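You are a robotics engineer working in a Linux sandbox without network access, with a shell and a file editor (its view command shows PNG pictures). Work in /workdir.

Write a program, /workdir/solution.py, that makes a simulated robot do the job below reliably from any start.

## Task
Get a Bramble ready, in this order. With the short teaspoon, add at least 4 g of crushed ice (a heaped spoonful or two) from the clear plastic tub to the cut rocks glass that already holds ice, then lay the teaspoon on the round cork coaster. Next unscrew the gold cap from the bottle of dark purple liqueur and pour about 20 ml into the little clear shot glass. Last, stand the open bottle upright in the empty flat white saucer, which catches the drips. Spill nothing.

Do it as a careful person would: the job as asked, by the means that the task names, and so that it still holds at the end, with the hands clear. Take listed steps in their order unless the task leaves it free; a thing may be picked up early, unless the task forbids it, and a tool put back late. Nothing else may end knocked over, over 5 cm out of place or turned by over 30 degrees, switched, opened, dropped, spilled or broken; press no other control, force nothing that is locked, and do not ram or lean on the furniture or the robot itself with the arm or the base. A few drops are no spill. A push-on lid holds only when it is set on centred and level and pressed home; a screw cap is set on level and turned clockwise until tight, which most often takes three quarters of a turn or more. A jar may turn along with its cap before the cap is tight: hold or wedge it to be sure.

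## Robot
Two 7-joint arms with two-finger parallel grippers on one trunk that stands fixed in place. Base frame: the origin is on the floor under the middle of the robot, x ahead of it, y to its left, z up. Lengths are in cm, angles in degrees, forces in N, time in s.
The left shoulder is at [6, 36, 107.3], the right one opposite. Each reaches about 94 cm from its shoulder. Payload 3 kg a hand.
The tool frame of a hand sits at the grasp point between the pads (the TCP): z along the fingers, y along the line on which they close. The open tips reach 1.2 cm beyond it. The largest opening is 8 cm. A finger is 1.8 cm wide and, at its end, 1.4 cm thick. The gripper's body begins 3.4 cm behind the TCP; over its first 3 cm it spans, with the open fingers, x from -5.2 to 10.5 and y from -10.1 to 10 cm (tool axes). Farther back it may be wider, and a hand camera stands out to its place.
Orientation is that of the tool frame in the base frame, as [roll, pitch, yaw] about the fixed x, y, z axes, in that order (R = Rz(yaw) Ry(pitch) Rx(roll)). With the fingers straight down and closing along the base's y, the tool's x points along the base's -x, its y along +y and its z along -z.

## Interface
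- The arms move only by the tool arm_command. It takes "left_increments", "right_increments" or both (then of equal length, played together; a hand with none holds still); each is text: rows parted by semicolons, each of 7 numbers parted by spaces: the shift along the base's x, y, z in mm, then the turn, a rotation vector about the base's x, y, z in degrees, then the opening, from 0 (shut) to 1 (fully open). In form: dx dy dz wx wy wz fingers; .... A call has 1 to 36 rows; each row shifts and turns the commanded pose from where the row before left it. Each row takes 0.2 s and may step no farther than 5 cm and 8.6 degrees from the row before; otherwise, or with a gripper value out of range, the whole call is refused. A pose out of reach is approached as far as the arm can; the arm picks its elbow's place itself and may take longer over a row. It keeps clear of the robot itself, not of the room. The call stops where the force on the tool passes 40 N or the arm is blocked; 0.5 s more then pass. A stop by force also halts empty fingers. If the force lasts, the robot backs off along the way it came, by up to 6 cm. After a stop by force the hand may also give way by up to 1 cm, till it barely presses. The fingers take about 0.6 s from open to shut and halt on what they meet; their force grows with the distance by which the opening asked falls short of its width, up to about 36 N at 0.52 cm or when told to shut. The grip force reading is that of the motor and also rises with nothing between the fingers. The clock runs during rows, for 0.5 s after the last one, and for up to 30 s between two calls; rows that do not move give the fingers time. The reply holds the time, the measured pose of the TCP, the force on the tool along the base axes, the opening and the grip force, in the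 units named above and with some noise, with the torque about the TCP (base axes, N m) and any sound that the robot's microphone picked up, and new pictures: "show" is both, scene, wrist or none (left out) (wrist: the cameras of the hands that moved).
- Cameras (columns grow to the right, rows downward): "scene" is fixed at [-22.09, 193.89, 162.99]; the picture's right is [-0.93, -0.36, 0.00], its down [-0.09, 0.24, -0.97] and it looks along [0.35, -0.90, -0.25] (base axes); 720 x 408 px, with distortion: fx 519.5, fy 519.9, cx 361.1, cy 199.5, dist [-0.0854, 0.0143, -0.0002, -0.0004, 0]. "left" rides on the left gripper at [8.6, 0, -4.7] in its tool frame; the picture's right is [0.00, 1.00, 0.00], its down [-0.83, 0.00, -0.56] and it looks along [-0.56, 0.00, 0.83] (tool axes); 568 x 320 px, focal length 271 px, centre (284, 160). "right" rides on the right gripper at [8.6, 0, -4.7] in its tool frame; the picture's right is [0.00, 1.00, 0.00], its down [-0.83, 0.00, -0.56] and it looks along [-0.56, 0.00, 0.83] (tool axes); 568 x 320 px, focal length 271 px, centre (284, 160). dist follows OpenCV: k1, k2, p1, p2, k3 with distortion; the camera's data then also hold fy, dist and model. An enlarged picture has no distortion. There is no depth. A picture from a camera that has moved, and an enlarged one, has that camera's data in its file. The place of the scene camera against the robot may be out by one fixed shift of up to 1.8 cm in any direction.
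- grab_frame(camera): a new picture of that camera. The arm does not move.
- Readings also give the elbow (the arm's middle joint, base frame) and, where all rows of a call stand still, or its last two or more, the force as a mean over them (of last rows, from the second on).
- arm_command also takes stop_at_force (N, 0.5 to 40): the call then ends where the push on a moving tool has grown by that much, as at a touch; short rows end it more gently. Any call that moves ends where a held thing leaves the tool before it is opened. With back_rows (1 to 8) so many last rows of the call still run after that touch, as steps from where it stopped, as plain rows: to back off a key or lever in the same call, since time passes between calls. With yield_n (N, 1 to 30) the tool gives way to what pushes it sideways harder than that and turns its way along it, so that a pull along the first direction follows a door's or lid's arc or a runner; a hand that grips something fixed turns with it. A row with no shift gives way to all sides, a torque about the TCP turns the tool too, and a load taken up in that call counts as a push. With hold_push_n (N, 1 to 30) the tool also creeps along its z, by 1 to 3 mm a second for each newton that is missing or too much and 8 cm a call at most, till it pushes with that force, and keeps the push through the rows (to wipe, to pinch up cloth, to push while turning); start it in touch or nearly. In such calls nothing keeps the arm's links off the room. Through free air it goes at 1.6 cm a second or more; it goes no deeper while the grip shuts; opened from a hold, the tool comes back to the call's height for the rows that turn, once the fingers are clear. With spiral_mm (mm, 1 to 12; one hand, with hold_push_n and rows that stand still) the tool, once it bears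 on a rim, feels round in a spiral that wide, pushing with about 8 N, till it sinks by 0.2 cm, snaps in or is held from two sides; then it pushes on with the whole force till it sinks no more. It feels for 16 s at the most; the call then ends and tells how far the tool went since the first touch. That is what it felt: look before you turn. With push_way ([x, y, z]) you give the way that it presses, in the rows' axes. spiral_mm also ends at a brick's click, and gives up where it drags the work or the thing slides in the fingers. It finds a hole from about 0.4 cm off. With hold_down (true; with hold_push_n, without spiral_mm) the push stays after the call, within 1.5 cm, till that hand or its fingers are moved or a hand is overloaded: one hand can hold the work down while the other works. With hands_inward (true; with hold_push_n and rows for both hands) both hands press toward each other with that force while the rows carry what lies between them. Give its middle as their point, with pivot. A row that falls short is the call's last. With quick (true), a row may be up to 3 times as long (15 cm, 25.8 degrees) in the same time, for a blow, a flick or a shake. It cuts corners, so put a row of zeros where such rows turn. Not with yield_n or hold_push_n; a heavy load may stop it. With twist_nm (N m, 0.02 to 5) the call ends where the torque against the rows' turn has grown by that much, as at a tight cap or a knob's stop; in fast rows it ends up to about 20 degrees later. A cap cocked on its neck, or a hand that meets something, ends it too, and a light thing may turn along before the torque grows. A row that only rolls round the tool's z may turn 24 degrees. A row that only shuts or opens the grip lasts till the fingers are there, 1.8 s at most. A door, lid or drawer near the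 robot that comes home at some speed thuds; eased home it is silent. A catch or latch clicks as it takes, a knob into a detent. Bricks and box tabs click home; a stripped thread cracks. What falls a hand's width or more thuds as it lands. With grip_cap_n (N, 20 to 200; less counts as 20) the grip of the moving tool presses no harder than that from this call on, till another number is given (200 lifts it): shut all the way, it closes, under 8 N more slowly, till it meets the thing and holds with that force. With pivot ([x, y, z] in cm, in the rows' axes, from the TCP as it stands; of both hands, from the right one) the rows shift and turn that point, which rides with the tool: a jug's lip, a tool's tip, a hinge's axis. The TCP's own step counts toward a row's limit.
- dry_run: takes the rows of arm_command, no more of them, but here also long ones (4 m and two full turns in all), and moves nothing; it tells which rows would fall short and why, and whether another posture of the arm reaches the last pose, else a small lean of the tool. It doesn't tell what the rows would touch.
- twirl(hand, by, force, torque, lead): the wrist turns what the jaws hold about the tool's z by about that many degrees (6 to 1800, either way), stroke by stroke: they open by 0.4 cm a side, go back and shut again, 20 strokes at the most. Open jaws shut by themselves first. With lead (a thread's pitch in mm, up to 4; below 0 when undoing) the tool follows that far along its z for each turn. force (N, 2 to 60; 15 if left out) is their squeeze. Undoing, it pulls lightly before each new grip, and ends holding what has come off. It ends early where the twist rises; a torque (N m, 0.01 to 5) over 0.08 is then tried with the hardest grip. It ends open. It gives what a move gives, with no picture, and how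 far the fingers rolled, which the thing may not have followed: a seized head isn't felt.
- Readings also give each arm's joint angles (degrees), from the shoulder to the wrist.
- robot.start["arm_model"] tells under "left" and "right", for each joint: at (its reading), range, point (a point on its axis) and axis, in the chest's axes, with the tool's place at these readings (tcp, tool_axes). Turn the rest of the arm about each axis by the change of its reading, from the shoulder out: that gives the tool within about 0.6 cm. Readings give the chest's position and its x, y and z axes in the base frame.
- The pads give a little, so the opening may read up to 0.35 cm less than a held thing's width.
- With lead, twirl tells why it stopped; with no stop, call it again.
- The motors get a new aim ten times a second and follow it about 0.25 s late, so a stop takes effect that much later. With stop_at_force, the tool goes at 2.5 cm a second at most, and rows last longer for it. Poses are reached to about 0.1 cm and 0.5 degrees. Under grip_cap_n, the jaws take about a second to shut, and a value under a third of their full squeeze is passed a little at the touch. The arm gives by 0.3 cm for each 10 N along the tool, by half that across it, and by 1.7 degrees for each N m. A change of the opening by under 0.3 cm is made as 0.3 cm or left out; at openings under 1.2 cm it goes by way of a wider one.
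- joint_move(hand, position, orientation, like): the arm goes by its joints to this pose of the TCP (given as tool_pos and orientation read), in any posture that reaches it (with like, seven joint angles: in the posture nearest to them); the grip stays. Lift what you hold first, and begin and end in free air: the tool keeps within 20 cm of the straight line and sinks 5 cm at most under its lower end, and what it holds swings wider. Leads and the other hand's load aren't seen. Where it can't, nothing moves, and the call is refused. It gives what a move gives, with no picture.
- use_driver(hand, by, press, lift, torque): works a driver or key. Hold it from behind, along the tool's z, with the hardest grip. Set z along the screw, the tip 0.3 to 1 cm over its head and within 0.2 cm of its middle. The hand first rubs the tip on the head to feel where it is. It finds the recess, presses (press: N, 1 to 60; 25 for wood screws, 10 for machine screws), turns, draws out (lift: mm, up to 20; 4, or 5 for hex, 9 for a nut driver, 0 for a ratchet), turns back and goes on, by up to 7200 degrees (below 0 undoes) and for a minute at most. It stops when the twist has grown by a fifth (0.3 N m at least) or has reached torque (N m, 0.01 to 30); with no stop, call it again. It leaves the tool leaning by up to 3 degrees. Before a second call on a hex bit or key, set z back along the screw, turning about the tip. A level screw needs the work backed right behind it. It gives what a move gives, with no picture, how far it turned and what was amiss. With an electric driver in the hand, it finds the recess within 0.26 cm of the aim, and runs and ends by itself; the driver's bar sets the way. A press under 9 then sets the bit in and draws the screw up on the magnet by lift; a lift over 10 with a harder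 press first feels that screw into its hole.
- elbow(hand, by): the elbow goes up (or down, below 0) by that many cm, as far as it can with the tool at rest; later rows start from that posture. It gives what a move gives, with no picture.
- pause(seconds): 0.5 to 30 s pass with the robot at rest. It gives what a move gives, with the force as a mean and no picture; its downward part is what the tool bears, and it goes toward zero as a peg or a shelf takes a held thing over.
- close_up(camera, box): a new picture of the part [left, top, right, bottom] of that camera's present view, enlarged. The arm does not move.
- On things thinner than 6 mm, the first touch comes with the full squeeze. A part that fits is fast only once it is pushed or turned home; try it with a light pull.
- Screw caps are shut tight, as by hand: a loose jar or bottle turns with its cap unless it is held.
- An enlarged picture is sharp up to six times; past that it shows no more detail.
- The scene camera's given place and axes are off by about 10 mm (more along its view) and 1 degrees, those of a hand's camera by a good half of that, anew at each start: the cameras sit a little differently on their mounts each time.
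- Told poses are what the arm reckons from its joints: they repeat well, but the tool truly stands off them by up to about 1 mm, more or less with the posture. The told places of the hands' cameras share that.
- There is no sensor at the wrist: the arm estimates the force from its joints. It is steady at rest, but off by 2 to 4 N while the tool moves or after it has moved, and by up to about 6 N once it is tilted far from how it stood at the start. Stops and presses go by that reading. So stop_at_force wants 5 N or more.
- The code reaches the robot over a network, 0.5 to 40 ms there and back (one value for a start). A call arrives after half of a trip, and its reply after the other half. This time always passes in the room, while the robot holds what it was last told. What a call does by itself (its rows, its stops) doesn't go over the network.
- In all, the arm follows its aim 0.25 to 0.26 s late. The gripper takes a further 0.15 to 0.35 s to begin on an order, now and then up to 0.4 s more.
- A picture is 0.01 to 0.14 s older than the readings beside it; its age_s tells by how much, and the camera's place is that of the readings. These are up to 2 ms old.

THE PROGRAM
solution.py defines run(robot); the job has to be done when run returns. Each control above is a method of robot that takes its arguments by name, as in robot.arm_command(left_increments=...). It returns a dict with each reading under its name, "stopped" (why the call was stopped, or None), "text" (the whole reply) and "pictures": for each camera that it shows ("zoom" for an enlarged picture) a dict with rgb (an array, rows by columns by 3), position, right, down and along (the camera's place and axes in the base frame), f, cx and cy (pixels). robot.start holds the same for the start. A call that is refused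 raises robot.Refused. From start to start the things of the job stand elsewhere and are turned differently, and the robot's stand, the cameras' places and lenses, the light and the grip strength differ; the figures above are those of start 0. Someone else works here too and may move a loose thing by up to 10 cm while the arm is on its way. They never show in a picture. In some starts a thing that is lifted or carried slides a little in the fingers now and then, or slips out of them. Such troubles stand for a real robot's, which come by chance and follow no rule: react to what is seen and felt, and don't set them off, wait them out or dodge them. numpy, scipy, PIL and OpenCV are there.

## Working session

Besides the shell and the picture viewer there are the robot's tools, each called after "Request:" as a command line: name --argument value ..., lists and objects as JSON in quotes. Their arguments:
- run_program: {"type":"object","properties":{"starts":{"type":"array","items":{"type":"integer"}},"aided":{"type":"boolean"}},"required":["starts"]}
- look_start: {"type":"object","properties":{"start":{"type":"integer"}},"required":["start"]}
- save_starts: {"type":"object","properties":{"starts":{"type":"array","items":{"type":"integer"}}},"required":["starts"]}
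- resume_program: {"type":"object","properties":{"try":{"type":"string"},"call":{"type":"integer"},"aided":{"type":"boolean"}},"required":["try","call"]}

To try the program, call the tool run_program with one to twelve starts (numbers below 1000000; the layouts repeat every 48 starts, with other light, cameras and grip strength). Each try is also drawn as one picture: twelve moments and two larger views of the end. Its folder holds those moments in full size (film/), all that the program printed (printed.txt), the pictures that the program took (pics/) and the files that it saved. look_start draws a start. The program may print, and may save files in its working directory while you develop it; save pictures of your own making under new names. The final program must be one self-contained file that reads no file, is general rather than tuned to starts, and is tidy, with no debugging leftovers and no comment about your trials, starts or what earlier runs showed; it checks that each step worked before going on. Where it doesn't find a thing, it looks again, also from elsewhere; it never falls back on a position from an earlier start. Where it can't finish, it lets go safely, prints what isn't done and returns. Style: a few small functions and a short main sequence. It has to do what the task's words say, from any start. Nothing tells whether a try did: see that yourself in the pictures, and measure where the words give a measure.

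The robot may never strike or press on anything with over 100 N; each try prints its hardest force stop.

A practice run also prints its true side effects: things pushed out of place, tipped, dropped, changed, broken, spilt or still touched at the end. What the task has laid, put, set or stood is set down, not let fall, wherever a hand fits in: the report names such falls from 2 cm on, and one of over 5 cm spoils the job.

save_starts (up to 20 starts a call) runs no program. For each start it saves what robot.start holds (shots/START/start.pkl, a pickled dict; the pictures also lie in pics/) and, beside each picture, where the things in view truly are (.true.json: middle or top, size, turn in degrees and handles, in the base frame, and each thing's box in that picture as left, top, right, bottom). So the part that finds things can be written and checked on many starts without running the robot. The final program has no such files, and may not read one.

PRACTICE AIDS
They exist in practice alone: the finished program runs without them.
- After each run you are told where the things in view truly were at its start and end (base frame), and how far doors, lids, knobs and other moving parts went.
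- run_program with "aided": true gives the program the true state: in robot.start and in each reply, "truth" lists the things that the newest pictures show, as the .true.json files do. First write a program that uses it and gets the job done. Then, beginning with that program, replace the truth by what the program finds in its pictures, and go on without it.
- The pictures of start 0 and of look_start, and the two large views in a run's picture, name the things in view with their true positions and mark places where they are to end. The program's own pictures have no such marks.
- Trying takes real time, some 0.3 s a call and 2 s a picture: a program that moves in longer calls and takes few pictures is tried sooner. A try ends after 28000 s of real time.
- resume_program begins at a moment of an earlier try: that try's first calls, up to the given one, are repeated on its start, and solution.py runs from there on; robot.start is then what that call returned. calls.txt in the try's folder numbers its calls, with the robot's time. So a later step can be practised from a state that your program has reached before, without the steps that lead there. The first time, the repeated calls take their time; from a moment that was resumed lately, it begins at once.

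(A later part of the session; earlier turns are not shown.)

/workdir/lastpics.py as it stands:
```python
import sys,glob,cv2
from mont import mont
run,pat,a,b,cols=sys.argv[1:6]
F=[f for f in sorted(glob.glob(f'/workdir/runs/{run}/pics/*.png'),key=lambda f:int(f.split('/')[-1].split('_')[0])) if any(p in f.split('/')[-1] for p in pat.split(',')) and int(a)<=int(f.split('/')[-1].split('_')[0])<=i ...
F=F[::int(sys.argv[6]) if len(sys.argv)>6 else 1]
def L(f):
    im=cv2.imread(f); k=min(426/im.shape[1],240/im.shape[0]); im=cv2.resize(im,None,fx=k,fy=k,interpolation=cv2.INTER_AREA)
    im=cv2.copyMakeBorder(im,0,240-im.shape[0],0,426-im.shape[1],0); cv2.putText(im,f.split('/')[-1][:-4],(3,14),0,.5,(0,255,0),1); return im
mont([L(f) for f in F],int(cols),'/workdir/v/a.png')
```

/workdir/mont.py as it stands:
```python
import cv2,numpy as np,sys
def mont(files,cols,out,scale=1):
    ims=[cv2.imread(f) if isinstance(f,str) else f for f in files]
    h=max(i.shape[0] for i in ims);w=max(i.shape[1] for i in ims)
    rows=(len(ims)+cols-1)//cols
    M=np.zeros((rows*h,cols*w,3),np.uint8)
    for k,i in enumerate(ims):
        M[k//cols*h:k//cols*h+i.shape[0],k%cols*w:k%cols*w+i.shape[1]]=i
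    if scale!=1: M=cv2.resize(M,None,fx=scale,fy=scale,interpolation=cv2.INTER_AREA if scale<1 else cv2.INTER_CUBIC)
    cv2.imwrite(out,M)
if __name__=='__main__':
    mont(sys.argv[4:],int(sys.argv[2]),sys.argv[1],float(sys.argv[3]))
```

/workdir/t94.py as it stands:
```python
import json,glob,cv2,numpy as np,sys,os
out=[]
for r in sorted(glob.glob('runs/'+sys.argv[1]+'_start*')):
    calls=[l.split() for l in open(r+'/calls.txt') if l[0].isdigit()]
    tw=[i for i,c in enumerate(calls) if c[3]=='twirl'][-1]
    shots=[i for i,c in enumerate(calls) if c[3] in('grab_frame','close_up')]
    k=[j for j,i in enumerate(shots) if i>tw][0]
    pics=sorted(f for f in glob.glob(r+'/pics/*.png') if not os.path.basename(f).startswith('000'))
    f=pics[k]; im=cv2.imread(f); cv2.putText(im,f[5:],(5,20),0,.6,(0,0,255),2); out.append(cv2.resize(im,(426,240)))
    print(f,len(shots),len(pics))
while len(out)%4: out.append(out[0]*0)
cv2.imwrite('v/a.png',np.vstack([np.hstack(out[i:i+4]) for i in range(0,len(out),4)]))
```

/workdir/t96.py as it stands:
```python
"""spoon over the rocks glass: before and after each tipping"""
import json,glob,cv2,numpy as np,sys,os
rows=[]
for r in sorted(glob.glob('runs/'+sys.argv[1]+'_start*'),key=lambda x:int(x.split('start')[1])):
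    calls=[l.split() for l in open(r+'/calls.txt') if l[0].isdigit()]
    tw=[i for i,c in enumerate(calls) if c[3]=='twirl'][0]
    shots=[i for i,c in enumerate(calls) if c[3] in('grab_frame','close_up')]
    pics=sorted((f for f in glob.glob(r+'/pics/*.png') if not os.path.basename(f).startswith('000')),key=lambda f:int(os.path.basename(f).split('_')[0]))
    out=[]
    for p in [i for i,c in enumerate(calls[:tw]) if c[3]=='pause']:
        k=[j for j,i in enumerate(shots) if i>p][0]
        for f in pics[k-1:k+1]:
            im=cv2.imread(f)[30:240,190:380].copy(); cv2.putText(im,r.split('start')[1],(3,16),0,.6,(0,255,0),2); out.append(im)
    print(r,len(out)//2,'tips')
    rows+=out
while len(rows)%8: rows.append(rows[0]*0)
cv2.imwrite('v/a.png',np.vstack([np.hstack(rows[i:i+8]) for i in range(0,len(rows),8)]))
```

View /workdir/v/l.png

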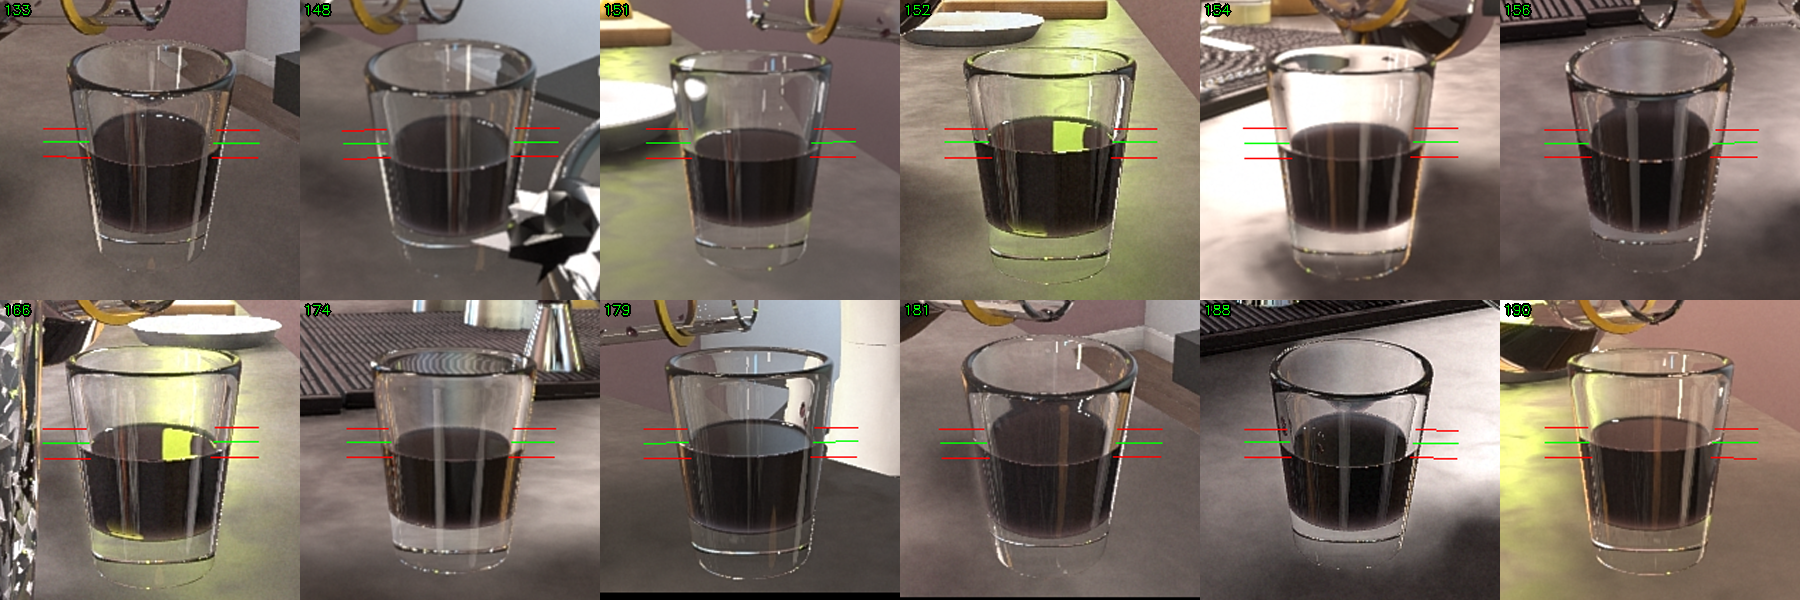

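View /workdir/v/s.png

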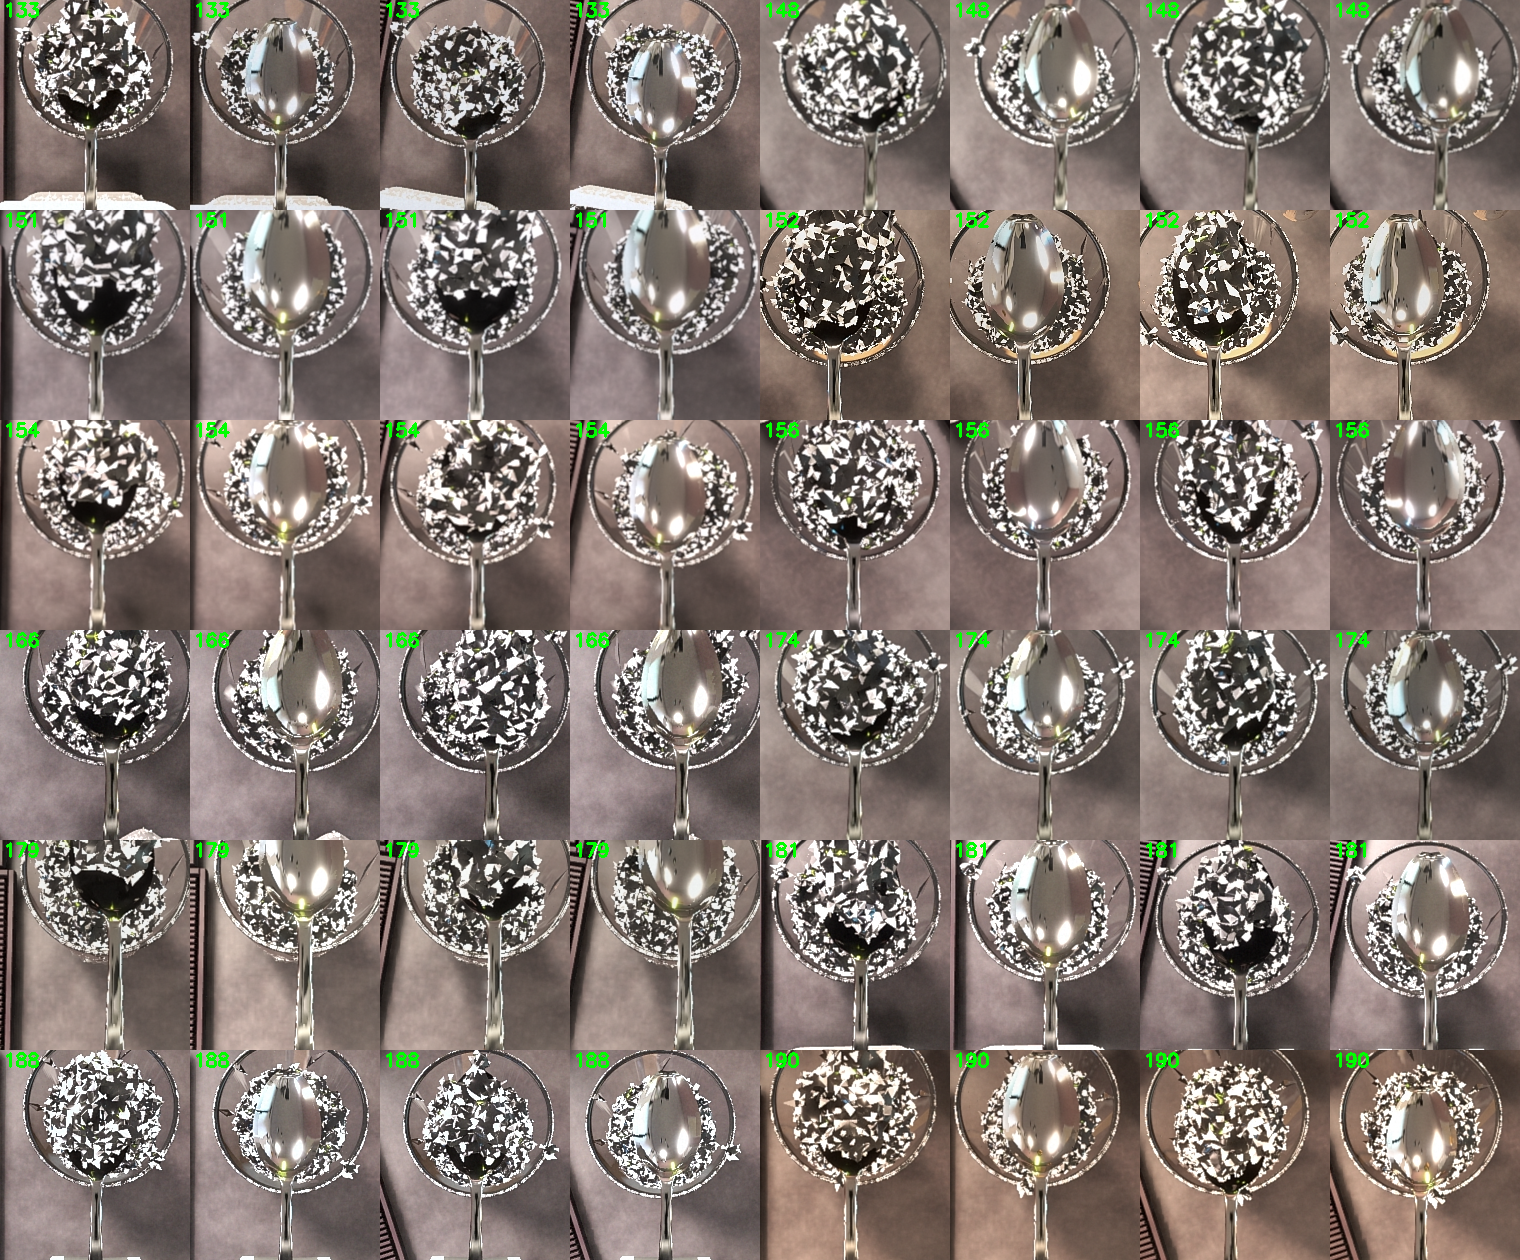

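View /workdir/v/c.png

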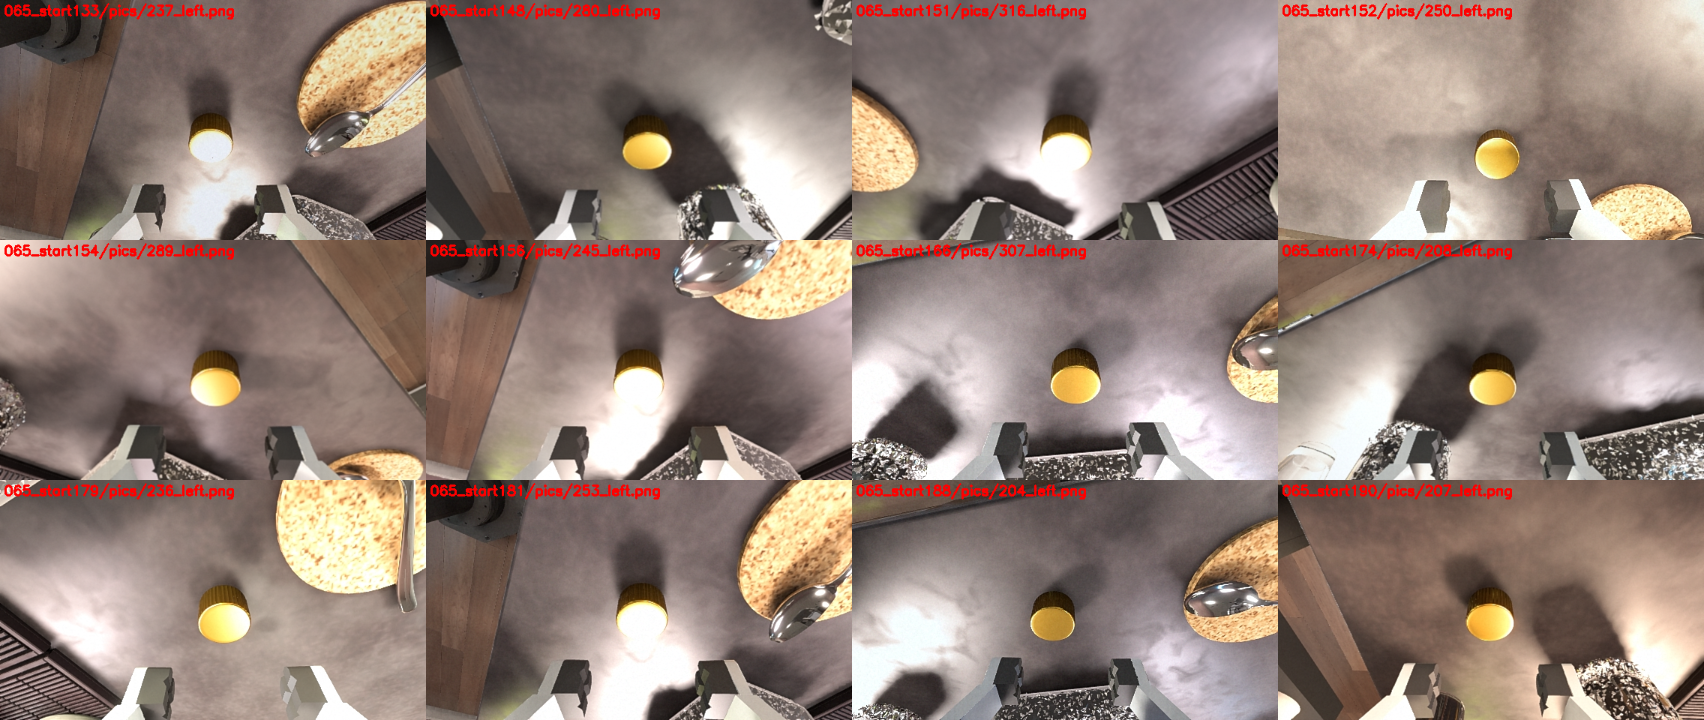

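Request:
run_program --starts '[205,206,207,208,209,210,211,212,213,214,215,216]'

```text
start 205: the program ran to its end; ended at 377 s after 312 calls; force stops 0; side effects: none; picture: runs/066_start205/film.png
truly, at the start (base frame, cm): teaspoon middle [51.3, 24.0, 90.7], turned -86.0 degrees; ice tub middle [72.0, 30.0, 94.3], turned 90.0 degrees; cut rocks glass middle [66.0, 14.2, 94.8], turned -177.0 degrees; spare coaster middle [54.2, 38.7, 90.3], turned -164.0 degrees; blackberry liqueur bottle middle [68.0, -10.6, 101.1], turned 23.0 degrees; shot glass middle [56.3, 7.8, 93.0], turned 65.0 degrees; lemon slice dish middle [58.6, -38.8, 90.9], turned 173.0 degrees; lid middle [68.0, -10.6, 111.6], turned 23.0 degrees
truly, at the end (base frame, cm): teaspoon middle [54.3, 39.4, 91.2], turned -102.0 degrees; ice tub middle [72.0, 30.0, 94.3], turned 90.0 degrees; cut rocks glass middle [66.0, 14.2, 94.8], turned -178.0 degrees; spare coaster middle [53.8, 38.8, 90.3], turned -165.0 degrees; blackberry liqueur bottle middle [58.3, -38.8, 101.6], turned -28.0 degrees; shot glass middle [56.3, 7.8, 93.0], turned 65.0 degrees; lemon slice dish middle [58.6, -38.8, 90.9], turned 173.0 degrees; lemon half middle [58.0, -70.0, 94.0], turned 140.0 degrees
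Done: the ice is in, and 19 ml are poured.

start 206: the program ran to its end; ended at 507 s after 399 calls; force stops 0; side effects: none; picture: runs/066_start206/film.png
truly, at the start (base frame, cm): teaspoon middle [54.2, 17.9, 90.7], turned -149.0 degrees; ice tub middle [72.0, 30.0, 94.3], turned 90.0 degrees; cut rocks glass middle [70.3, 12.7, 94.8], turned 104.0 degrees; spare coaster middle [55.9, 33.9, 90.3], turned -44.0 degrees; blackberry liqueur bottle middle [67.8, -3.3, 101.1], turned -110.0 degrees; shot glass middle [58.1, 7.4, 93.0], turned -139.0 degrees; lemon slice dish middle [60.7, -27.5, 90.9], turned -27.0 degrees; lid middle [67.8, -3.3, 111.6], turned -110.0 degrees
truly, at the end (base frame, cm): teaspoon middle [55.7, 35.0, 91.2], turned -80.0 degrees; ice tub middle [72.2, 29.9, 94.3], turned 91.0 degrees; cut rocks glass middle [70.3, 12.7, 94.8], turned 104.0 degrees; spare coaster middle [55.9, 33.8, 90.3], turned -44.0 degrees; blackberry liqueur bottle middle [60.6, -27.7, 101.6], turned -135.0 degrees; shot glass middle [58.1, 7.4, 93.0], turned -139.0 degrees; lemon slice dish middle [60.7, -27.5, 90.9], turned -27.0 degrees; lemon half middle [58.0, -70.0, 94.0], turned 140.0 degrees
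truly, parts that move: top bar drawer unit drawer slides from 0 (shut) to 475 (open) mm: 0 at the start, 0 to 0 on the way, 0 at the end
Setback: the left arm did not get there: stopped in row 7 (left hand): the held thing left the tool; the commanded pose is now the measured one.
Done: the ice is in, and 19 ml are poured.

start 207: the program ran to its end; ended at 475 s after 376 calls; force stops 1, the hardest at 40 N; side effects: none; picture: runs/066_start207/film.png
truly, at the start (base frame, cm): teaspoon middle [54.6, 12.5, 90.7], turned -49.0 degrees; ice tub middle [72.0, 25.0, 94.3], turned 90.0 degrees; cut rocks glass middle [70.9, 0.5, 94.8], turned -93.0 degrees; spare coaster middle [59.0, 34.7, 90.3], turned -178.0 degrees; blackberry liqueur bottle middle [73.2, -20.1, 101.1], turned -148.0 degrees; shot glass middle [62.1, -3.2, 93.0], turned -78.0 degrees; lemon slice dish middle [64.5, -33.4, 90.9], turned -179.0 degrees; lid middle [73.2, -20.1, 111.6], turned -148.0 degrees; steel shaker middle [89.5, -27.5, 99.8], turned 90.0 degrees; bar spoon middle [81.6, -34.5, 91.4], turned 91.0 degrees; spirit measure middle [84.5, -17.5, 95.4], turned 90.0 degrees
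truly, at the end (base frame, cm): teaspoon middle [58.9, 35.3, 91.2], turned -80.0 degrees; ice tub middle [72.0, 25.0, 94.3], turned 90.0 degrees; cut rocks glass middle [70.9, 0.5, 94.8], turned -93.0 degrees; spare coaster middle [59.0, 34.7, 90.3], turned -178.0 degrees; blackberry liqueur bottle middle [63.9, -33.9, 101.6], turned -160.0 degrees; shot glass middle [62.1, -3.2, 93.0], turned -78.0 degrees; lemon slice dish middle [64.5, -33.4, 90.9], turned -179.0 degrees; lemon half middle [58.0, -75.0, 94.0], turned 140.0 degrees
truly, parts that move: top bar drawer unit drawer slides from 0 (shut) to 475 (open) mm: 0 at the start, 0 to 0 on the way, 0 at the end
Setback: the right arm did not get there: stopped in row 7 (right hand): the held thing left the tool; the commanded pose is now the measured one.
Setback: the right arm did not get there: stopped in row 7 (right hand): the held thing left the tool; the commanded pose is now the measured one.
Done: the ice is in, and 21 ml are poured.

start 208: the program ran to its end; ended at 438 s after 337 calls; force stops 0; side effects: none; picture: runs/066_start208/film.png
truly, at the start (base frame, cm): teaspoon middle [57.0, 28.0, 90.7], turned -180.0 degrees; ice tub middle [72.0, 30.0, 94.3], turned 90.0 degrees; cut rocks glass middle [66.7, 12.2, 94.8], turned -159.0 degrees; spare coaster middle [62.0, 47.3, 90.3], turned 60.0 degrees; blackberry liqueur bottle middle [74.3, -4.7, 101.1], turned -11.0 degrees; shot glass middle [57.2, 7.7, 93.0], turned 101.0 degrees; lemon slice dish middle [60.9, -24.7, 90.9], turned 100.0 degrees; lid middle [74.3, -4.7, 111.6], turned -11.0 degrees
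truly, at the end (base frame, cm): teaspoon middle [61.9, 47.9, 91.2], turned -80.0 degrees; ice tub middle [72.0, 30.0, 94.3], turned 90.0 degrees; cut rocks glass middle [66.7, 12.2, 94.8], turned -159.0 degrees; spare coaster middle [62.0, 47.3, 90.3], turned 60.0 degrees; blackberry liqueur bottle middle [60.7, -24.2, 101.6], turned 46.0 degrees; shot glass middle [57.2, 7.7, 93.0], turned 101.0 degrees; lemon slice dish middle [60.9, -24.7, 90.9], turned 100.0 degrees; lemon half middle [58.0, -70.0, 94.0], turned 140.0 degrees
truly, parts that move: right glass cupboard door turns from 0 (shut) to 108 (open) degrees: 0 at the start, 0 to 0 on the way, 0 at the end; top bar drawer unit drawer slides from 0 (shut) to 475 (open) mm: 0 at the start, 0 to 0 on the way, 0 at the end
Done: the ice is in, and 21 ml are poured.

start 209: the program ran to its end; ended at 522 s after 368 calls; force stops 0; side effects: none; picture: runs/066_start209/film.png
truly, at the start (base frame, cm): teaspoon middle [56.3, 23.3, 90.7], turned 146.0 degrees; ice tub middle [72.0, 30.0, 94.3], turned 90.0 degrees; cut rocks glass middle [71.6, 9.8, 94.8], turned 155.0 degrees; spare coaster middle [62.3, 47.4, 90.3], turned 82.0 degrees; blackberry liqueur bottle middle [56.8, -7.1, 101.1], turned 87.0 degrees; shot glass middle [57.7, 6.0, 93.0], turned -129.0 degrees; lemon slice dish middle [60.8, -23.8, 90.9], turned -10.0 degrees; lid middle [56.8, -7.1, 111.6], turned 87.0 degrees
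truly, at the end (base frame, cm): teaspoon middle [61.9, 48.0, 91.2], turned -60.0 degrees; ice tub middle [72.0, 30.0, 94.3], turned 90.0 degrees; cut rocks glass middle [71.6, 9.8, 94.8], turned 155.0 degrees; spare coaster middle [62.3, 47.4, 90.3], turned 82.0 degrees; blackberry liqueur bottle middle [60.6, -23.5, 101.6], turned 105.0 degrees; shot glass middle [57.7, 6.0, 93.0], turned -129.0 degrees; lemon slice dish middle [60.8, -23.8, 90.9], turned -10.0 degrees; lemon half middle [58.0, -70.0, 94.0], turned 140.0 degrees
truly, parts that move: top bar drawer unit drawer slides from 0 (shut) to 475 (open) mm: 0 at the start, 0 to 0 on the way, 0 at the end
Setback: the cap does not come off.
Done: the ice is in, and 19 ml are poured.

start 210: the program ran to its end; ended at 394 s after 306 calls; force stops 0; side effects: none; picture: runs/066_start210/film.png
truly, at the start (base frame, cm): teaspoon middle [57.5, 21.0, 90.7], turned -92.0 degrees; ice tub middle [77.0, 30.0, 94.3], turned 90.0 degrees; cut rocks glass middle [68.1, 10.8, 94.8], turned -134.0 degrees; spare coaster middle [59.5, 38.5, 90.3], turned 46.0 degrees; blackberry liqueur bottle middle [75.2, -12.6, 101.1], turned 0.0 degrees; shot glass middle [65.9, -2.4, 93.0], turned 141.0 degrees; lemon slice dish middle [68.2, -29.6, 90.9], turned -37.0 degrees; lid middle [75.2, -12.6, 111.6], turned 0.0 degrees
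truly, at the end (base frame, cm): teaspoon middle [59.5, 39.1, 91.2], turned -99.0 degrees; ice tub middle [77.0, 30.0, 94.3], turned 90.0 degrees; cut rocks glass middle [68.1, 10.8, 94.8], turned -134.0 degrees; spare coaster middle [59.4, 38.5, 90.3], turned 45.0 degrees; blackberry liqueur bottle middle [68.2, -29.5, 101.6], turned -31.0 degrees; shot glass middle [65.9, -2.4, 93.0], turned 141.0 degrees; lemon slice dish middle [68.2, -29.6, 90.9], turned -37.0 degrees
truly, parts that move: right glass cupboard door turns from 0 (shut) to 108 (open) degrees: 0 at the start, 0 to 0 on the way, 0 at the end; top bar drawer unit drawer slides from 0 (shut) to 475 (open) mm: 0 at the start, 0 to 0 on the way, 0 at the end
Done: the ice is in, and 22 ml are poured.

start 211: the program ran to its end; ended at 389 s after 313 calls; force stops 0; side effects: none; picture: runs/066_start211/film.png
truly, at the start (base frame, cm): teaspoon middle [46.0, 29.0, 90.7], turned 92.0 degrees; ice tub middle [67.0, 30.0, 94.3], turned 90.0 degrees; cut rocks glass middle [65.1, 8.6, 94.8], turned 90.0 degrees; spare coaster middle [58.6, 48.8, 90.3], turned -140.0 degrees; blackberry liqueur bottle middle [54.2, -13.7, 101.1], turned 147.0 degrees; shot glass middle [51.6, 3.4, 93.0], turned -18.0 degrees; lemon slice dish middle [55.7, -29.4, 90.9], turned -112.0 degrees; lid middle [54.2, -13.7, 111.6], turned 147.0 degrees; steel shaker middle [84.5, -22.5, 99.8], turned 90.0 degrees; spirit measure middle [79.5, -12.5, 95.4], turned 90.0 degrees; bar spoon middle [76.6, -29.5, 91.4], turned 91.0 degrees
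truly, at the end (base frame, cm): teaspoon middle [58.4, 49.5, 91.2], turned -81.0 degrees; ice tub middle [67.0, 30.0, 94.3], turned 90.0 degrees; cut rocks glass middle [65.1, 8.6, 94.8], turned 90.0 degrees; spare coaster middle [58.6, 48.7, 90.3], turned -140.0 degrees; blackberry liqueur bottle middle [55.7, -29.2, 101.6], turned 106.0 degrees; shot glass middle [51.6, 3.4, 93.0], turned -18.0 degrees; lemon slice dish middle [55.7, -29.4, 90.9], turned -112.0 degrees; lemon half middle [53.0, -70.0, 94.0], turned 140.0 degrees; lemon half middle [59.0, -61.5, 94.0], turned -170.0 degrees
Done: the ice is in, and 19 ml are poured.

start 212: the program ran to its end; ended at 390 s after 322 calls; force stops 0; side effects: none; picture: runs/066_start212/film.png
truly, at the start (base frame, cm): teaspoon middle [59.7, 17.0, 90.7], turned 60.0 degrees; ice tub middle [77.0, 25.0, 94.3], turned 90.0 degrees; cut rocks glass middle [76.4, 5.6, 94.8], turned 145.0 degrees; spare coaster middle [59.8, 36.8, 90.3], turned 118.0 degrees; blackberry liqueur bottle middle [57.9, -10.5, 101.1], turned 177.0 degrees; shot glass middle [69.8, -7.7, 93.0], turned 9.0 degrees; lemon slice dish middle [65.7, -32.7, 90.9], turned -40.0 degrees; lid middle [57.9, -10.5, 111.6], turned 177.0 degrees
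truly, at the end (base frame, cm): teaspoon middle [59.6, 37.6, 91.2], turned -80.0 degrees; ice tub middle [77.0, 25.0, 94.3], turned 90.0 degrees; cut rocks glass middle [76.4, 5.6, 94.8], turned 145.0 degrees; spare coaster middle [59.8, 36.8, 90.3], turned 118.0 degrees; blackberry liqueur bottle middle [65.5, -32.6, 101.6], turned 138.0 degrees; shot glass middle [69.8, -7.7, 93.0], turned 9.0 degrees; lemon slice dish middle [65.7, -32.7, 90.9], turned -40.0 degrees
Done: the ice is in, and 20 ml are poured.

start 213: the program ran to its end; ended at 390 s after 312 calls; force stops 0; side effects: none; picture: runs/066_start213/film.png
truly, at the start (base frame, cm): teaspoon middle [48.4, 17.1, 90.7], turned -75.0 degrees; ice tub middle [65.8, 21.2, 94.3], turned -91.0 degrees; cut rocks glass middle [68.0, 6.3, 94.8], turned -174.0 degrees; spare coaster middle [51.4, 40.0, 90.3], turned -36.0 degrees; blackberry liqueur bottle middle [66.9, -17.2, 101.1], turned 111.0 degrees; shot glass middle [60.8, -5.4, 93.0], turned 25.0 degrees; lemon slice dish middle [51.6, -39.7, 90.9], turned -64.0 degrees; lid middle [66.9, -17.2, 111.6], turned 111.0 degrees
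truly, at the end (base frame, cm): teaspoon middle [51.0, 39.4, 91.2], turned 60.0 degrees; ice tub middle [65.8, 21.2, 94.3], turned -91.0 degrees; cut rocks glass middle [68.0, 6.3, 94.8], turned -174.0 degrees; spare coaster middle [51.4, 40.0, 90.3], turned -36.0 degrees; blackberry liqueur bottle middle [51.6, -39.4, 101.6], turned 85.0 degrees; shot glass middle [60.8, -5.4, 93.0], turned 25.0 degrees; lemon slice dish middle [51.6, -39.7, 90.9], turned -64.0 degrees; lemon half middle [53.0, -75.0, 94.0], turned 140.0 degrees; lemon half middle [59.0, -66.5, 94.0], turned -170.0 degrees
Done: the ice is in, and 19 ml are poured.

start 214: the program ran to its end; ended at 394 s after 311 calls; force stops 0; side effects: none; picture: runs/066_start214/film.png
truly, at the start (base frame, cm): teaspoon middle [53.8, 21.5, 90.7], turned -104.0 degrees; ice tub middle [72.0, 25.0, 94.3], turned 90.0 degrees; cut rocks glass middle [65.7, 7.8, 94.8], turned -86.0 degrees; spare coaster middle [57.2, 43.0, 90.3], turned 106.0 degrees; blackberry liqueur bottle middle [67.7, -14.1, 101.1], turned 112.0 degrees; shot glass middle [60.0, -1.5, 93.0], turned -15.0 degrees; lemon slice dish middle [56.0, -47.8, 90.9], turned 130.0 degrees; lid middle [67.7, -14.1, 111.6], turned 112.0 degrees; steel shaker middle [89.5, -27.5, 99.8], turned 90.0 degrees; spirit measure middle [84.5, -17.5, 95.4], turned 90.0 degrees
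truly, at the end (base frame, cm): ice tub middle [72.2, 25.0, 94.3], turned 89.0 degrees; cut rocks glass middle [65.7, 7.8, 94.8], turned -86.0 degrees; spare coaster middle [57.1, 42.9, 90.3], turned 106.0 degrees; blackberry liqueur bottle middle [55.7, -47.8, 101.6], turned 55.0 degrees; shot glass middle [60.0, -1.5, 93.0], turned -15.0 degrees; lemon slice dish middle [56.0, -47.8, 90.9], turned 130.0 degrees; lemon half middle [58.0, -75.0, 94.0], turned 140.0 degrees
truly, parts that move: right glass cupboard door turns from 0 (shut) to 108 (open) degrees: 0 at the start, 0 to 0 on the way, 0 at the end; top bar drawer unit drawer slides from 0 (shut) to 475 (open) mm: 0 at the start, 0 to 0 on the way, 0 at the end
Done: the ice is in, and 20 ml are poured.

start 215: the program ran to its end; ended at 439 s after 365 calls; force stops 0; side effects: none; picture: runs/066_start215/film.png
truly, at the start (base frame, cm): teaspoon middle [56.8, 27.5, 90.7], turned -85.0 degrees; ice tub middle [77.0, 30.0, 94.3], turned 90.0 degrees; cut rocks glass middle [76.7, 13.7, 94.8], turned 127.0 degrees; spare coaster middle [67.2, 48.8, 90.3], turned 27.0 degrees; blackberry liqueur bottle middle [75.4, 0.2, 101.1], turned -50.0 degrees; shot glass middle [61.5, 8.1, 93.0], turned -150.0 degrees; lemon slice dish middle [61.5, -27.1, 90.9], turned -7.0 degrees; lid middle [75.4, 0.2, 111.6], turned -50.0 degrees
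truly, at the end (base frame, cm): teaspoon middle [66.8, 49.6, 91.2], turned -60.0 degrees; ice tub middle [77.0, 30.0, 94.3], turned 90.0 degrees; cut rocks glass middle [76.7, 13.7, 94.8], turned 127.0 degrees; spare coaster middle [67.3, 48.6, 90.3], turned 27.0 degrees; blackberry liqueur bottle middle [61.5, -26.8, 101.6], turned -76.0 degrees; shot glass middle [61.5, 8.1, 93.0], turned -150.0 degrees; lemon slice dish middle [61.5, -27.1, 90.9], turned -7.0 degrees
truly, parts that move: top bar drawer unit drawer slides from 0 (shut) to 475 (open) mm: 0 at the start, 0 to 0 on the way, 0 at the end
Setback: the left arm did not get there: stopped in row 4 (left hand): the held thing left the tool; the commanded pose is now the measured one.
Done: the ice is in, and 21 ml are poured.

start 216: the program ran to its end; ended at 604 s after 488 calls; force stops 0; side effects: none; picture: runs/066_start216/film.png
truly, at the start (base frame, cm): teaspoon middle [53.6, 16.4, 90.7], turned -116.0 degrees; ice tub middle [72.0, 25.0, 94.3], turned 90.0 degrees; cut rocks glass middle [71.2, 9.5, 94.8], turned -164.0 degrees; spare coaster middle [58.6, 30.3, 90.3], turned 94.0 degrees; blackberry liqueur bottle middle [64.8, -5.5, 101.1], turned -106.0 degrees; shot glass middle [56.3, 3.2, 93.0], turned -46.0 degrees; lemon slice dish middle [63.8, -44.1, 90.9], turned 51.0 degrees; lid middle [64.8, -5.5, 111.6], turned -106.0 degrees
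truly, at the end (base frame, cm): teaspoon middle [58.4, 30.8, 91.2], turned -60.0 degrees; ice tub middle [72.0, 25.0, 94.3], turned 90.0 degrees; cut rocks glass middle [71.2, 9.5, 94.8], turned -164.0 degrees; spare coaster middle [58.6, 30.4, 90.3], turned 94.0 degrees; blackberry liqueur bottle middle [63.6, -44.0, 101.6], turned 166.0 degrees; shot glass middle [56.3, 3.2, 93.0], turned -46.0 degrees; lemon slice dish middle [63.8, -44.1, 90.9], turned 51.0 degrees; lemon half middle [58.0, -75.0, 94.0], turned 140.0 degrees
truly, parts that move: top bar drawer unit drawer slides from 0 (shut) to 475 (open) mm: 0 at the start, 0 to 0 on the way, 0 at the end
Setback: the left arm did not get there: stopped in row 5 (left hand): the held thing left the tool; the commanded pose is now the measured one.
Setback: the left arm did not get there: stopped in row 5 (left hand): the held thing left the tool; the commanded pose is now the measured one.
Setback: the bottle has slid in the fingers.
Done: the ice is in, and 21 ml are poured.
```

```bash
cd /workdir; ls runs/066_start207/pics | grep png | sort -n | sed 's/.png//' | tr '\n' ' ' | sed 's/_zoom/z/g' | cut -c1-1100; echo; grep -v "dry_run" runs/066_start207/calls.txt | awk '$1>150 && $1<275 {printf "%s:%s:%s ", $1,$2,substr($4,1,4)}'; head -3 runs/066_start207/calls.txt; python3 lastpics.py 066_start207 left,right 150 330 5; cp v/a.png v/b.png
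```

```text
000_left 000_right 000_scene 001_left 002_right 007_left 011_left 016_left 024_right 028_right 033_right 042_left 052_left 053z 056z 064_left 066_left 074_left 081_left 089_left 091_left 099_left 100_left 105_left 108_left 115_left 117_left 125_left 126_left 131_left 134_left 141_left 143_left 150_left 151_left 165_right 167_right 170_right 188_right 204_right 206_right 208_right 226_right 241_right 243_right 245_right 261_left 263_left 284_left 293_left 306_left 307z 316z 318z 319z 321z 323z 325z 327z 329z 331z 333z 335z 338z 340z 342z 344z 346z 348z 350z 352z 354z 356z 358z 360z 362z 364z 366z 368z 370z 372z 374z 376z 378z 380z 382z 385z 399_left 405_right 406_left 

152:208.6:arm_ 153:209.7:arm_ 155:211.3:arm_ 156:214.7:join 158:215.4:arm_ 159:220.4:join 161:221.3:arm_ 162:221.3:grab 163:222.2:join 165:222.9:arm_ 166:226.9:join 168:227.8:arm_ 169:228.6:join 171:229.3:arm_ 172:230.4:arm_ 173:233.8:join 175:235.1:arm_ 176:235.2:grab 177:236.4:arm_ 178:236.4:grab 179:237.5:arm_ 180:237.5:grab 181:240.3:arm_ 182:241.9:arm_ 184:245.2:arm_ 185:246.5:join 187:247.3:arm_ 188:248.4:arm_ 190:249.9:arm_ 191:253.2:join 193:253.9:arm_ 194:257.2:join 196:258.2:arm_ 197:258.2:grab 198:259.1:join 200:259.8:arm_ 201:262.6:join 203:263.4:arm_ 204:264.1:join 206:264.9:arm_ 207:265.8:arm_ 208:269.3:join 210:270.6:arm_ 211:270.6:grab 212:272.0:arm_ 213:272.0:grab 214:273.1:arm_ 215:273.1:grab 216:276.1:arm_ 217:277.7:arm_ 219:285.1:arm_ 220:289.6:arm_ 221:292.6:arm_ 222:293.9:arm_ 223:295.5:arm_ 224:296.2:arm_ 225:297.3:arm_ 226:300.7:join 228:302.2:arm_ 229:302.2:grab 230:304.5:arm_ 231:304.5:grab 232:305.7:arm_ 233:309.7:arm_ 234:333.2:twir 235:334.4:arm_ 236:335.1:arm_ 237:336.7:arm_ 238:339.0:arm_ 240:344.8:arm_ 241:346.0:arm_ 242:349.1:arm_ 243:350.0:arm_ 244:352.9:arm_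 245:354.4:arm_ 246:355.7:arm_ 247:357.1:arm_ 248:358.0:arm_ 249:358.0:grab 251:360.3:arm_ 252:363.1:join 254:364.6:arm_ 255:368.5:join 257:369.7:arm_ 258:369.7:grab 260:372.0:arm_ 261:375.1:join 263:375.9:arm_ 265:385.6:arm_ 266:389.8:join 268:391.7:arm_ 269:391.8:grab 270:391.9:clos 272:393.3:arm_ 273:396.4:join 1 0.1 s grab_frame
2 0.1 s grab_frame
3 5.3 s joint_move
```

View /workdir/v/b.png

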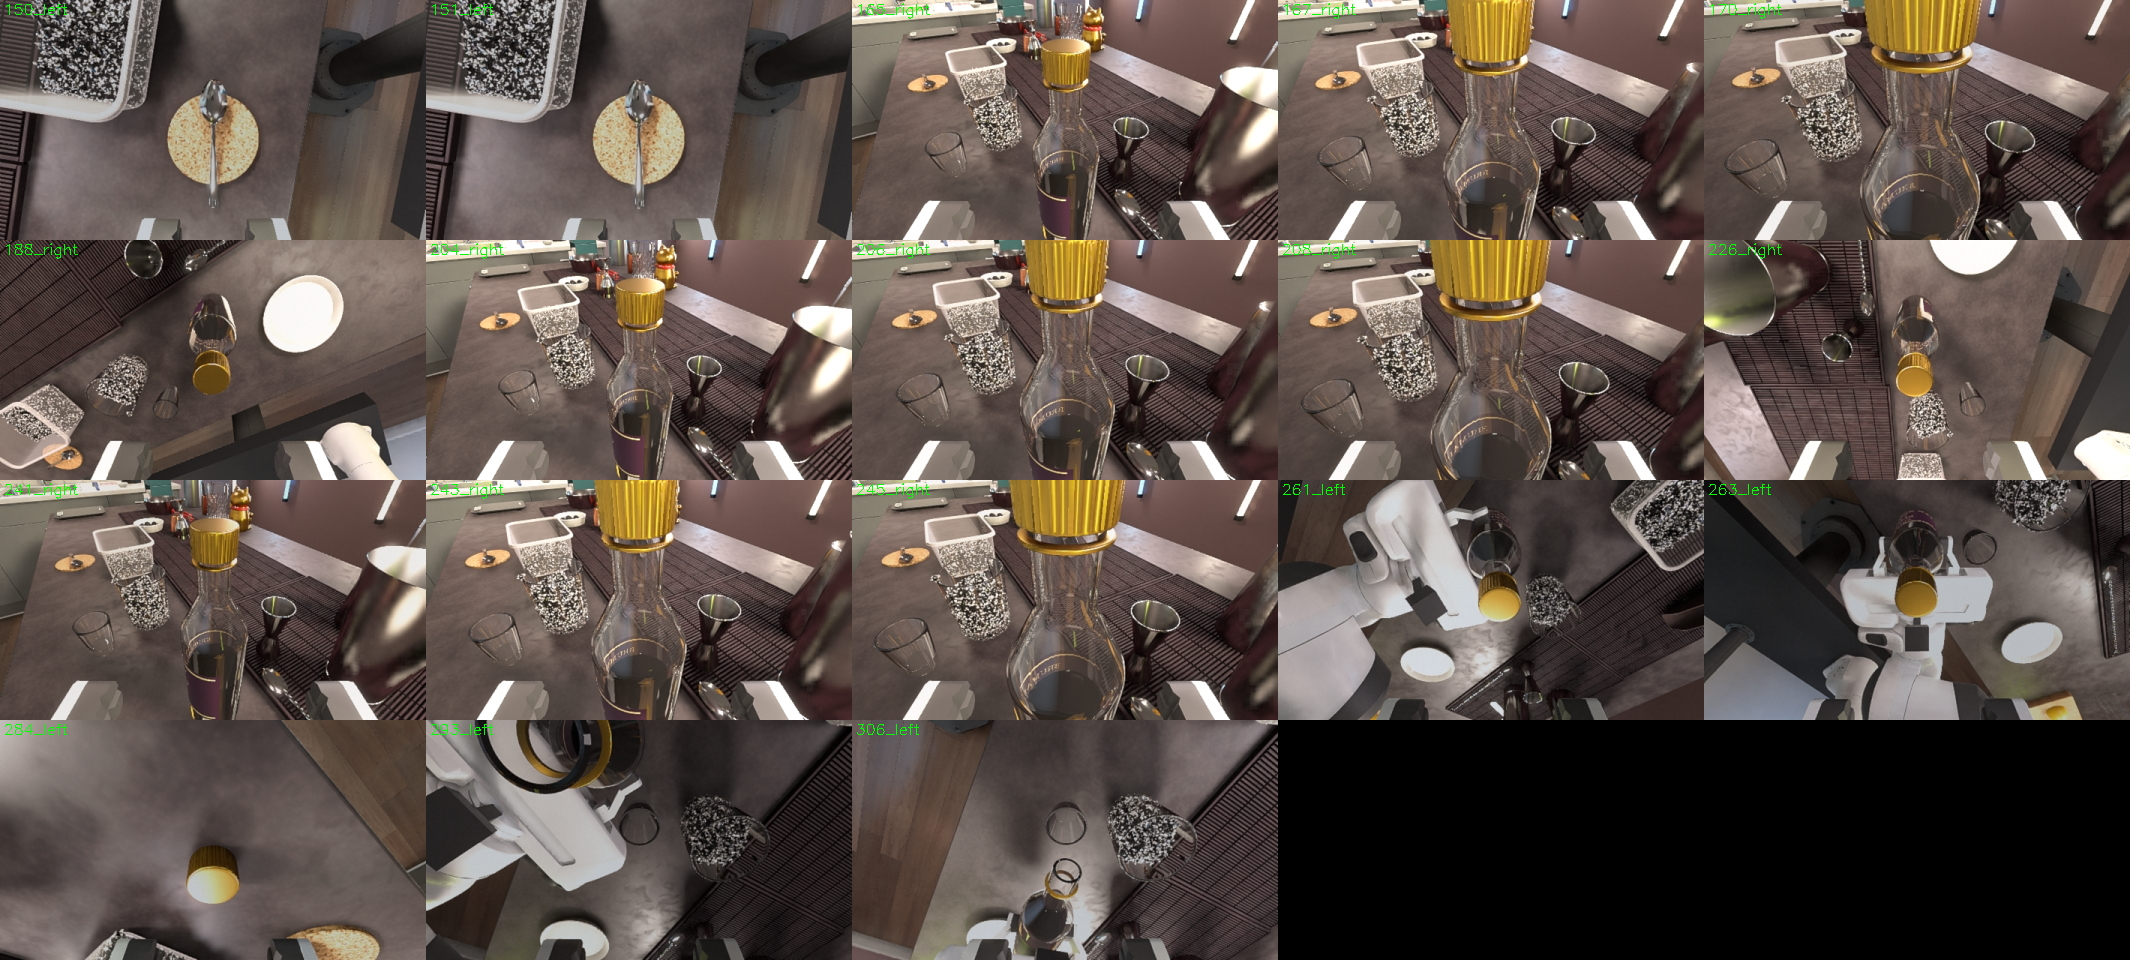

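View /workdir/runs/066_start214/film.png

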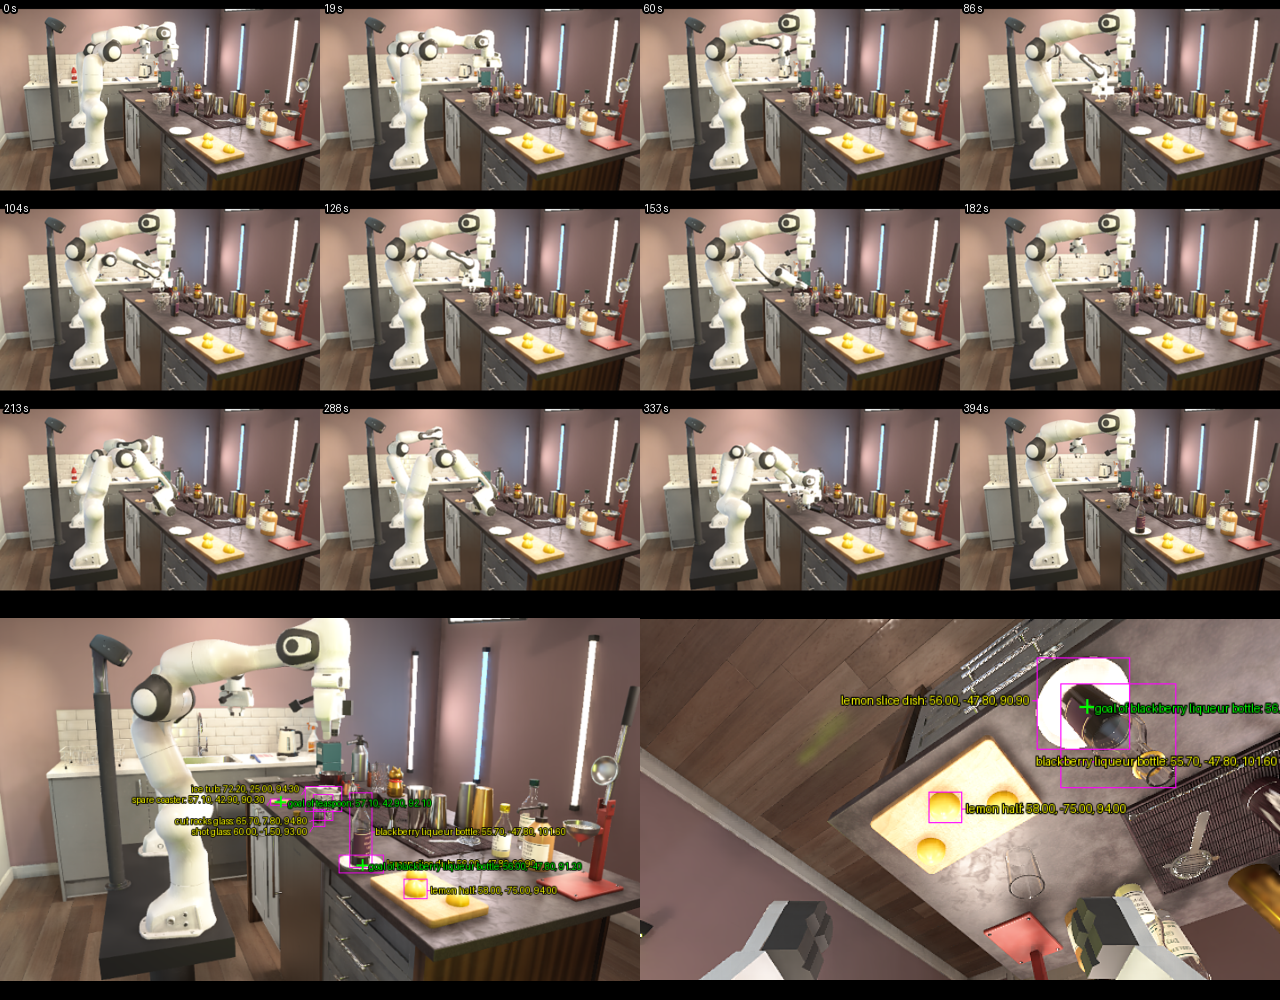

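```bash
cd /workdir; python3 level.py 066; cp v/a.png v/l.png; python3 t96.py 066 | awk '{printf "%s ", $2}'; python3 -c "
import cv2; im=cv2.imread('v/a.png'); cv2.imwrite('v/s.png',cv2.resize(im,None,fx=.7,fy=.7,interpolation=cv2.INTER_AREA))"; python3 t94.py 066 > /dev/null; cp v/a.png v/c.png; python3 lastpics.py 066_start214 left 140 260 4; for s in 206 215 216; do echo; ls runs/066_start$s/pics | grep png | sort -n | sed 's/.png//' | tr '\n' ' ' | sed 's/_left//g;s/_right/R/g;s/_zoom/z/g' | cut -c30-400; done
```

```text
205 dz -0.07 fit 0.56 [11.8 13.8 14.6 16.7 17.1 17.5 18.8 19.7 21. ] ['19']
206 dz 0.13 fit 0.69 [ 3.7  7.2 10.2 13.4 14.6 16.3 17.5 18.8 19.2] ['19']
207 dz 0.76 fit 0.71 [ 3.   5.4  5.4  9.1 13.4 16.7 16.3 18.8 19.7] ['21']
208 dz 0.07 fit 0.74 [ 2.   6.5  9.1 11.4 14.2 15.  17.1 19.2 21. ] ['21']
209 dz 0.16 fit 0.84 [ 3.   6.5  9.5 12.2 13.4 16.3 17.1 18.4 19.2] ['19']
210 dz 0.18 fit 0.58 [ 4.   6.5  8.   8.7 10.2 14.2 17.9 21.  22.8] ['22']
211 dz 0.56 fit 0.83 [ 7.2  9.5 11.4 13.8 15.  16.3 17.5 18.8 19.2] ['19']
212 dz -0.44 fit 0.77 [ 0.   3.   6.5  8.   9.8 13.8 17.9 19.7 20.6] ['20']
213 dz 0.00 fit 0.61 [ 2.3  4.4  5.1  9.5 10.6 11.8 15.  17.9 17.9] ['19']
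214 dz 0.13 fit 0.77 [ 5.4  6.9  8.7 11.4 14.2 15.8 17.1 18.8 18.8] ['20']
215 dz 0.78 fit 0.77 [ 8.7 10.6 12.6 13.8 14.6 15.  16.3 19.7 21.4] ['21']
216 dz -0.53 fit 0.55 [ 9.1 10.6 12.2 13.  13.4 15.  17.9 19.7 21. ] ['21']
2 2 2 2 2 2 2 2 2 2 2 2 
07 011 016 024R 028R 033R 041 051 052z 054z 062 065 072 092 099 114 115z 117z 125 127 137 159 162 169 172 179 185 192 194 201 202 207 210 216 218 225 226 231 234 240 242 249 250 264R 266R 268R 281 283 304 313 325 326z 336z 338z 339z 341z 343z 345z 347z 349z 351z 353z 355z 357z 359z 361z 363z 365z 367z 369z 371z 373z 375z 377z 379z 381z 384z 386z 388z 390z 392z 394z 396

07 011 016 024R 028R 033R 041 051 052z 055z 063 065 073 092 109 110z 112z 120 122 129 136 143 145 153 154 158 162 168 171 178 179 184 187 193 195 202 203 217R 219R 222R 235 237 258 268 280 281z 290z 292z 293z 295z 297z 299z 301z 304z 306z 308z 310z 312z 314z 316z 318z 320z 322z 324z 326z 328z 330z 332z 334z 336z 338z 340z 342z 344z 346z 349z 351z 353z 355z 357z 359z 36

06 011 015 023R 028R 032R 041 048 055 063 064z 066z 074 077 084 103 120 121z 123z 131 133 140 158 175 176z 178z 185 188 197 219 221 228 234 241 243 250 251 255 258 265 267 273 274 279 282 289 291 297 298 312R 314R 316R 347R 349R 351R 364 366 386 395 407 408z 417z 419z 420z 422z 424z 426z 428z 430z 432z 434z 436z 438z 441z 443z 445z 447z 449z 451z 453z 455z 457z 459z 46
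```

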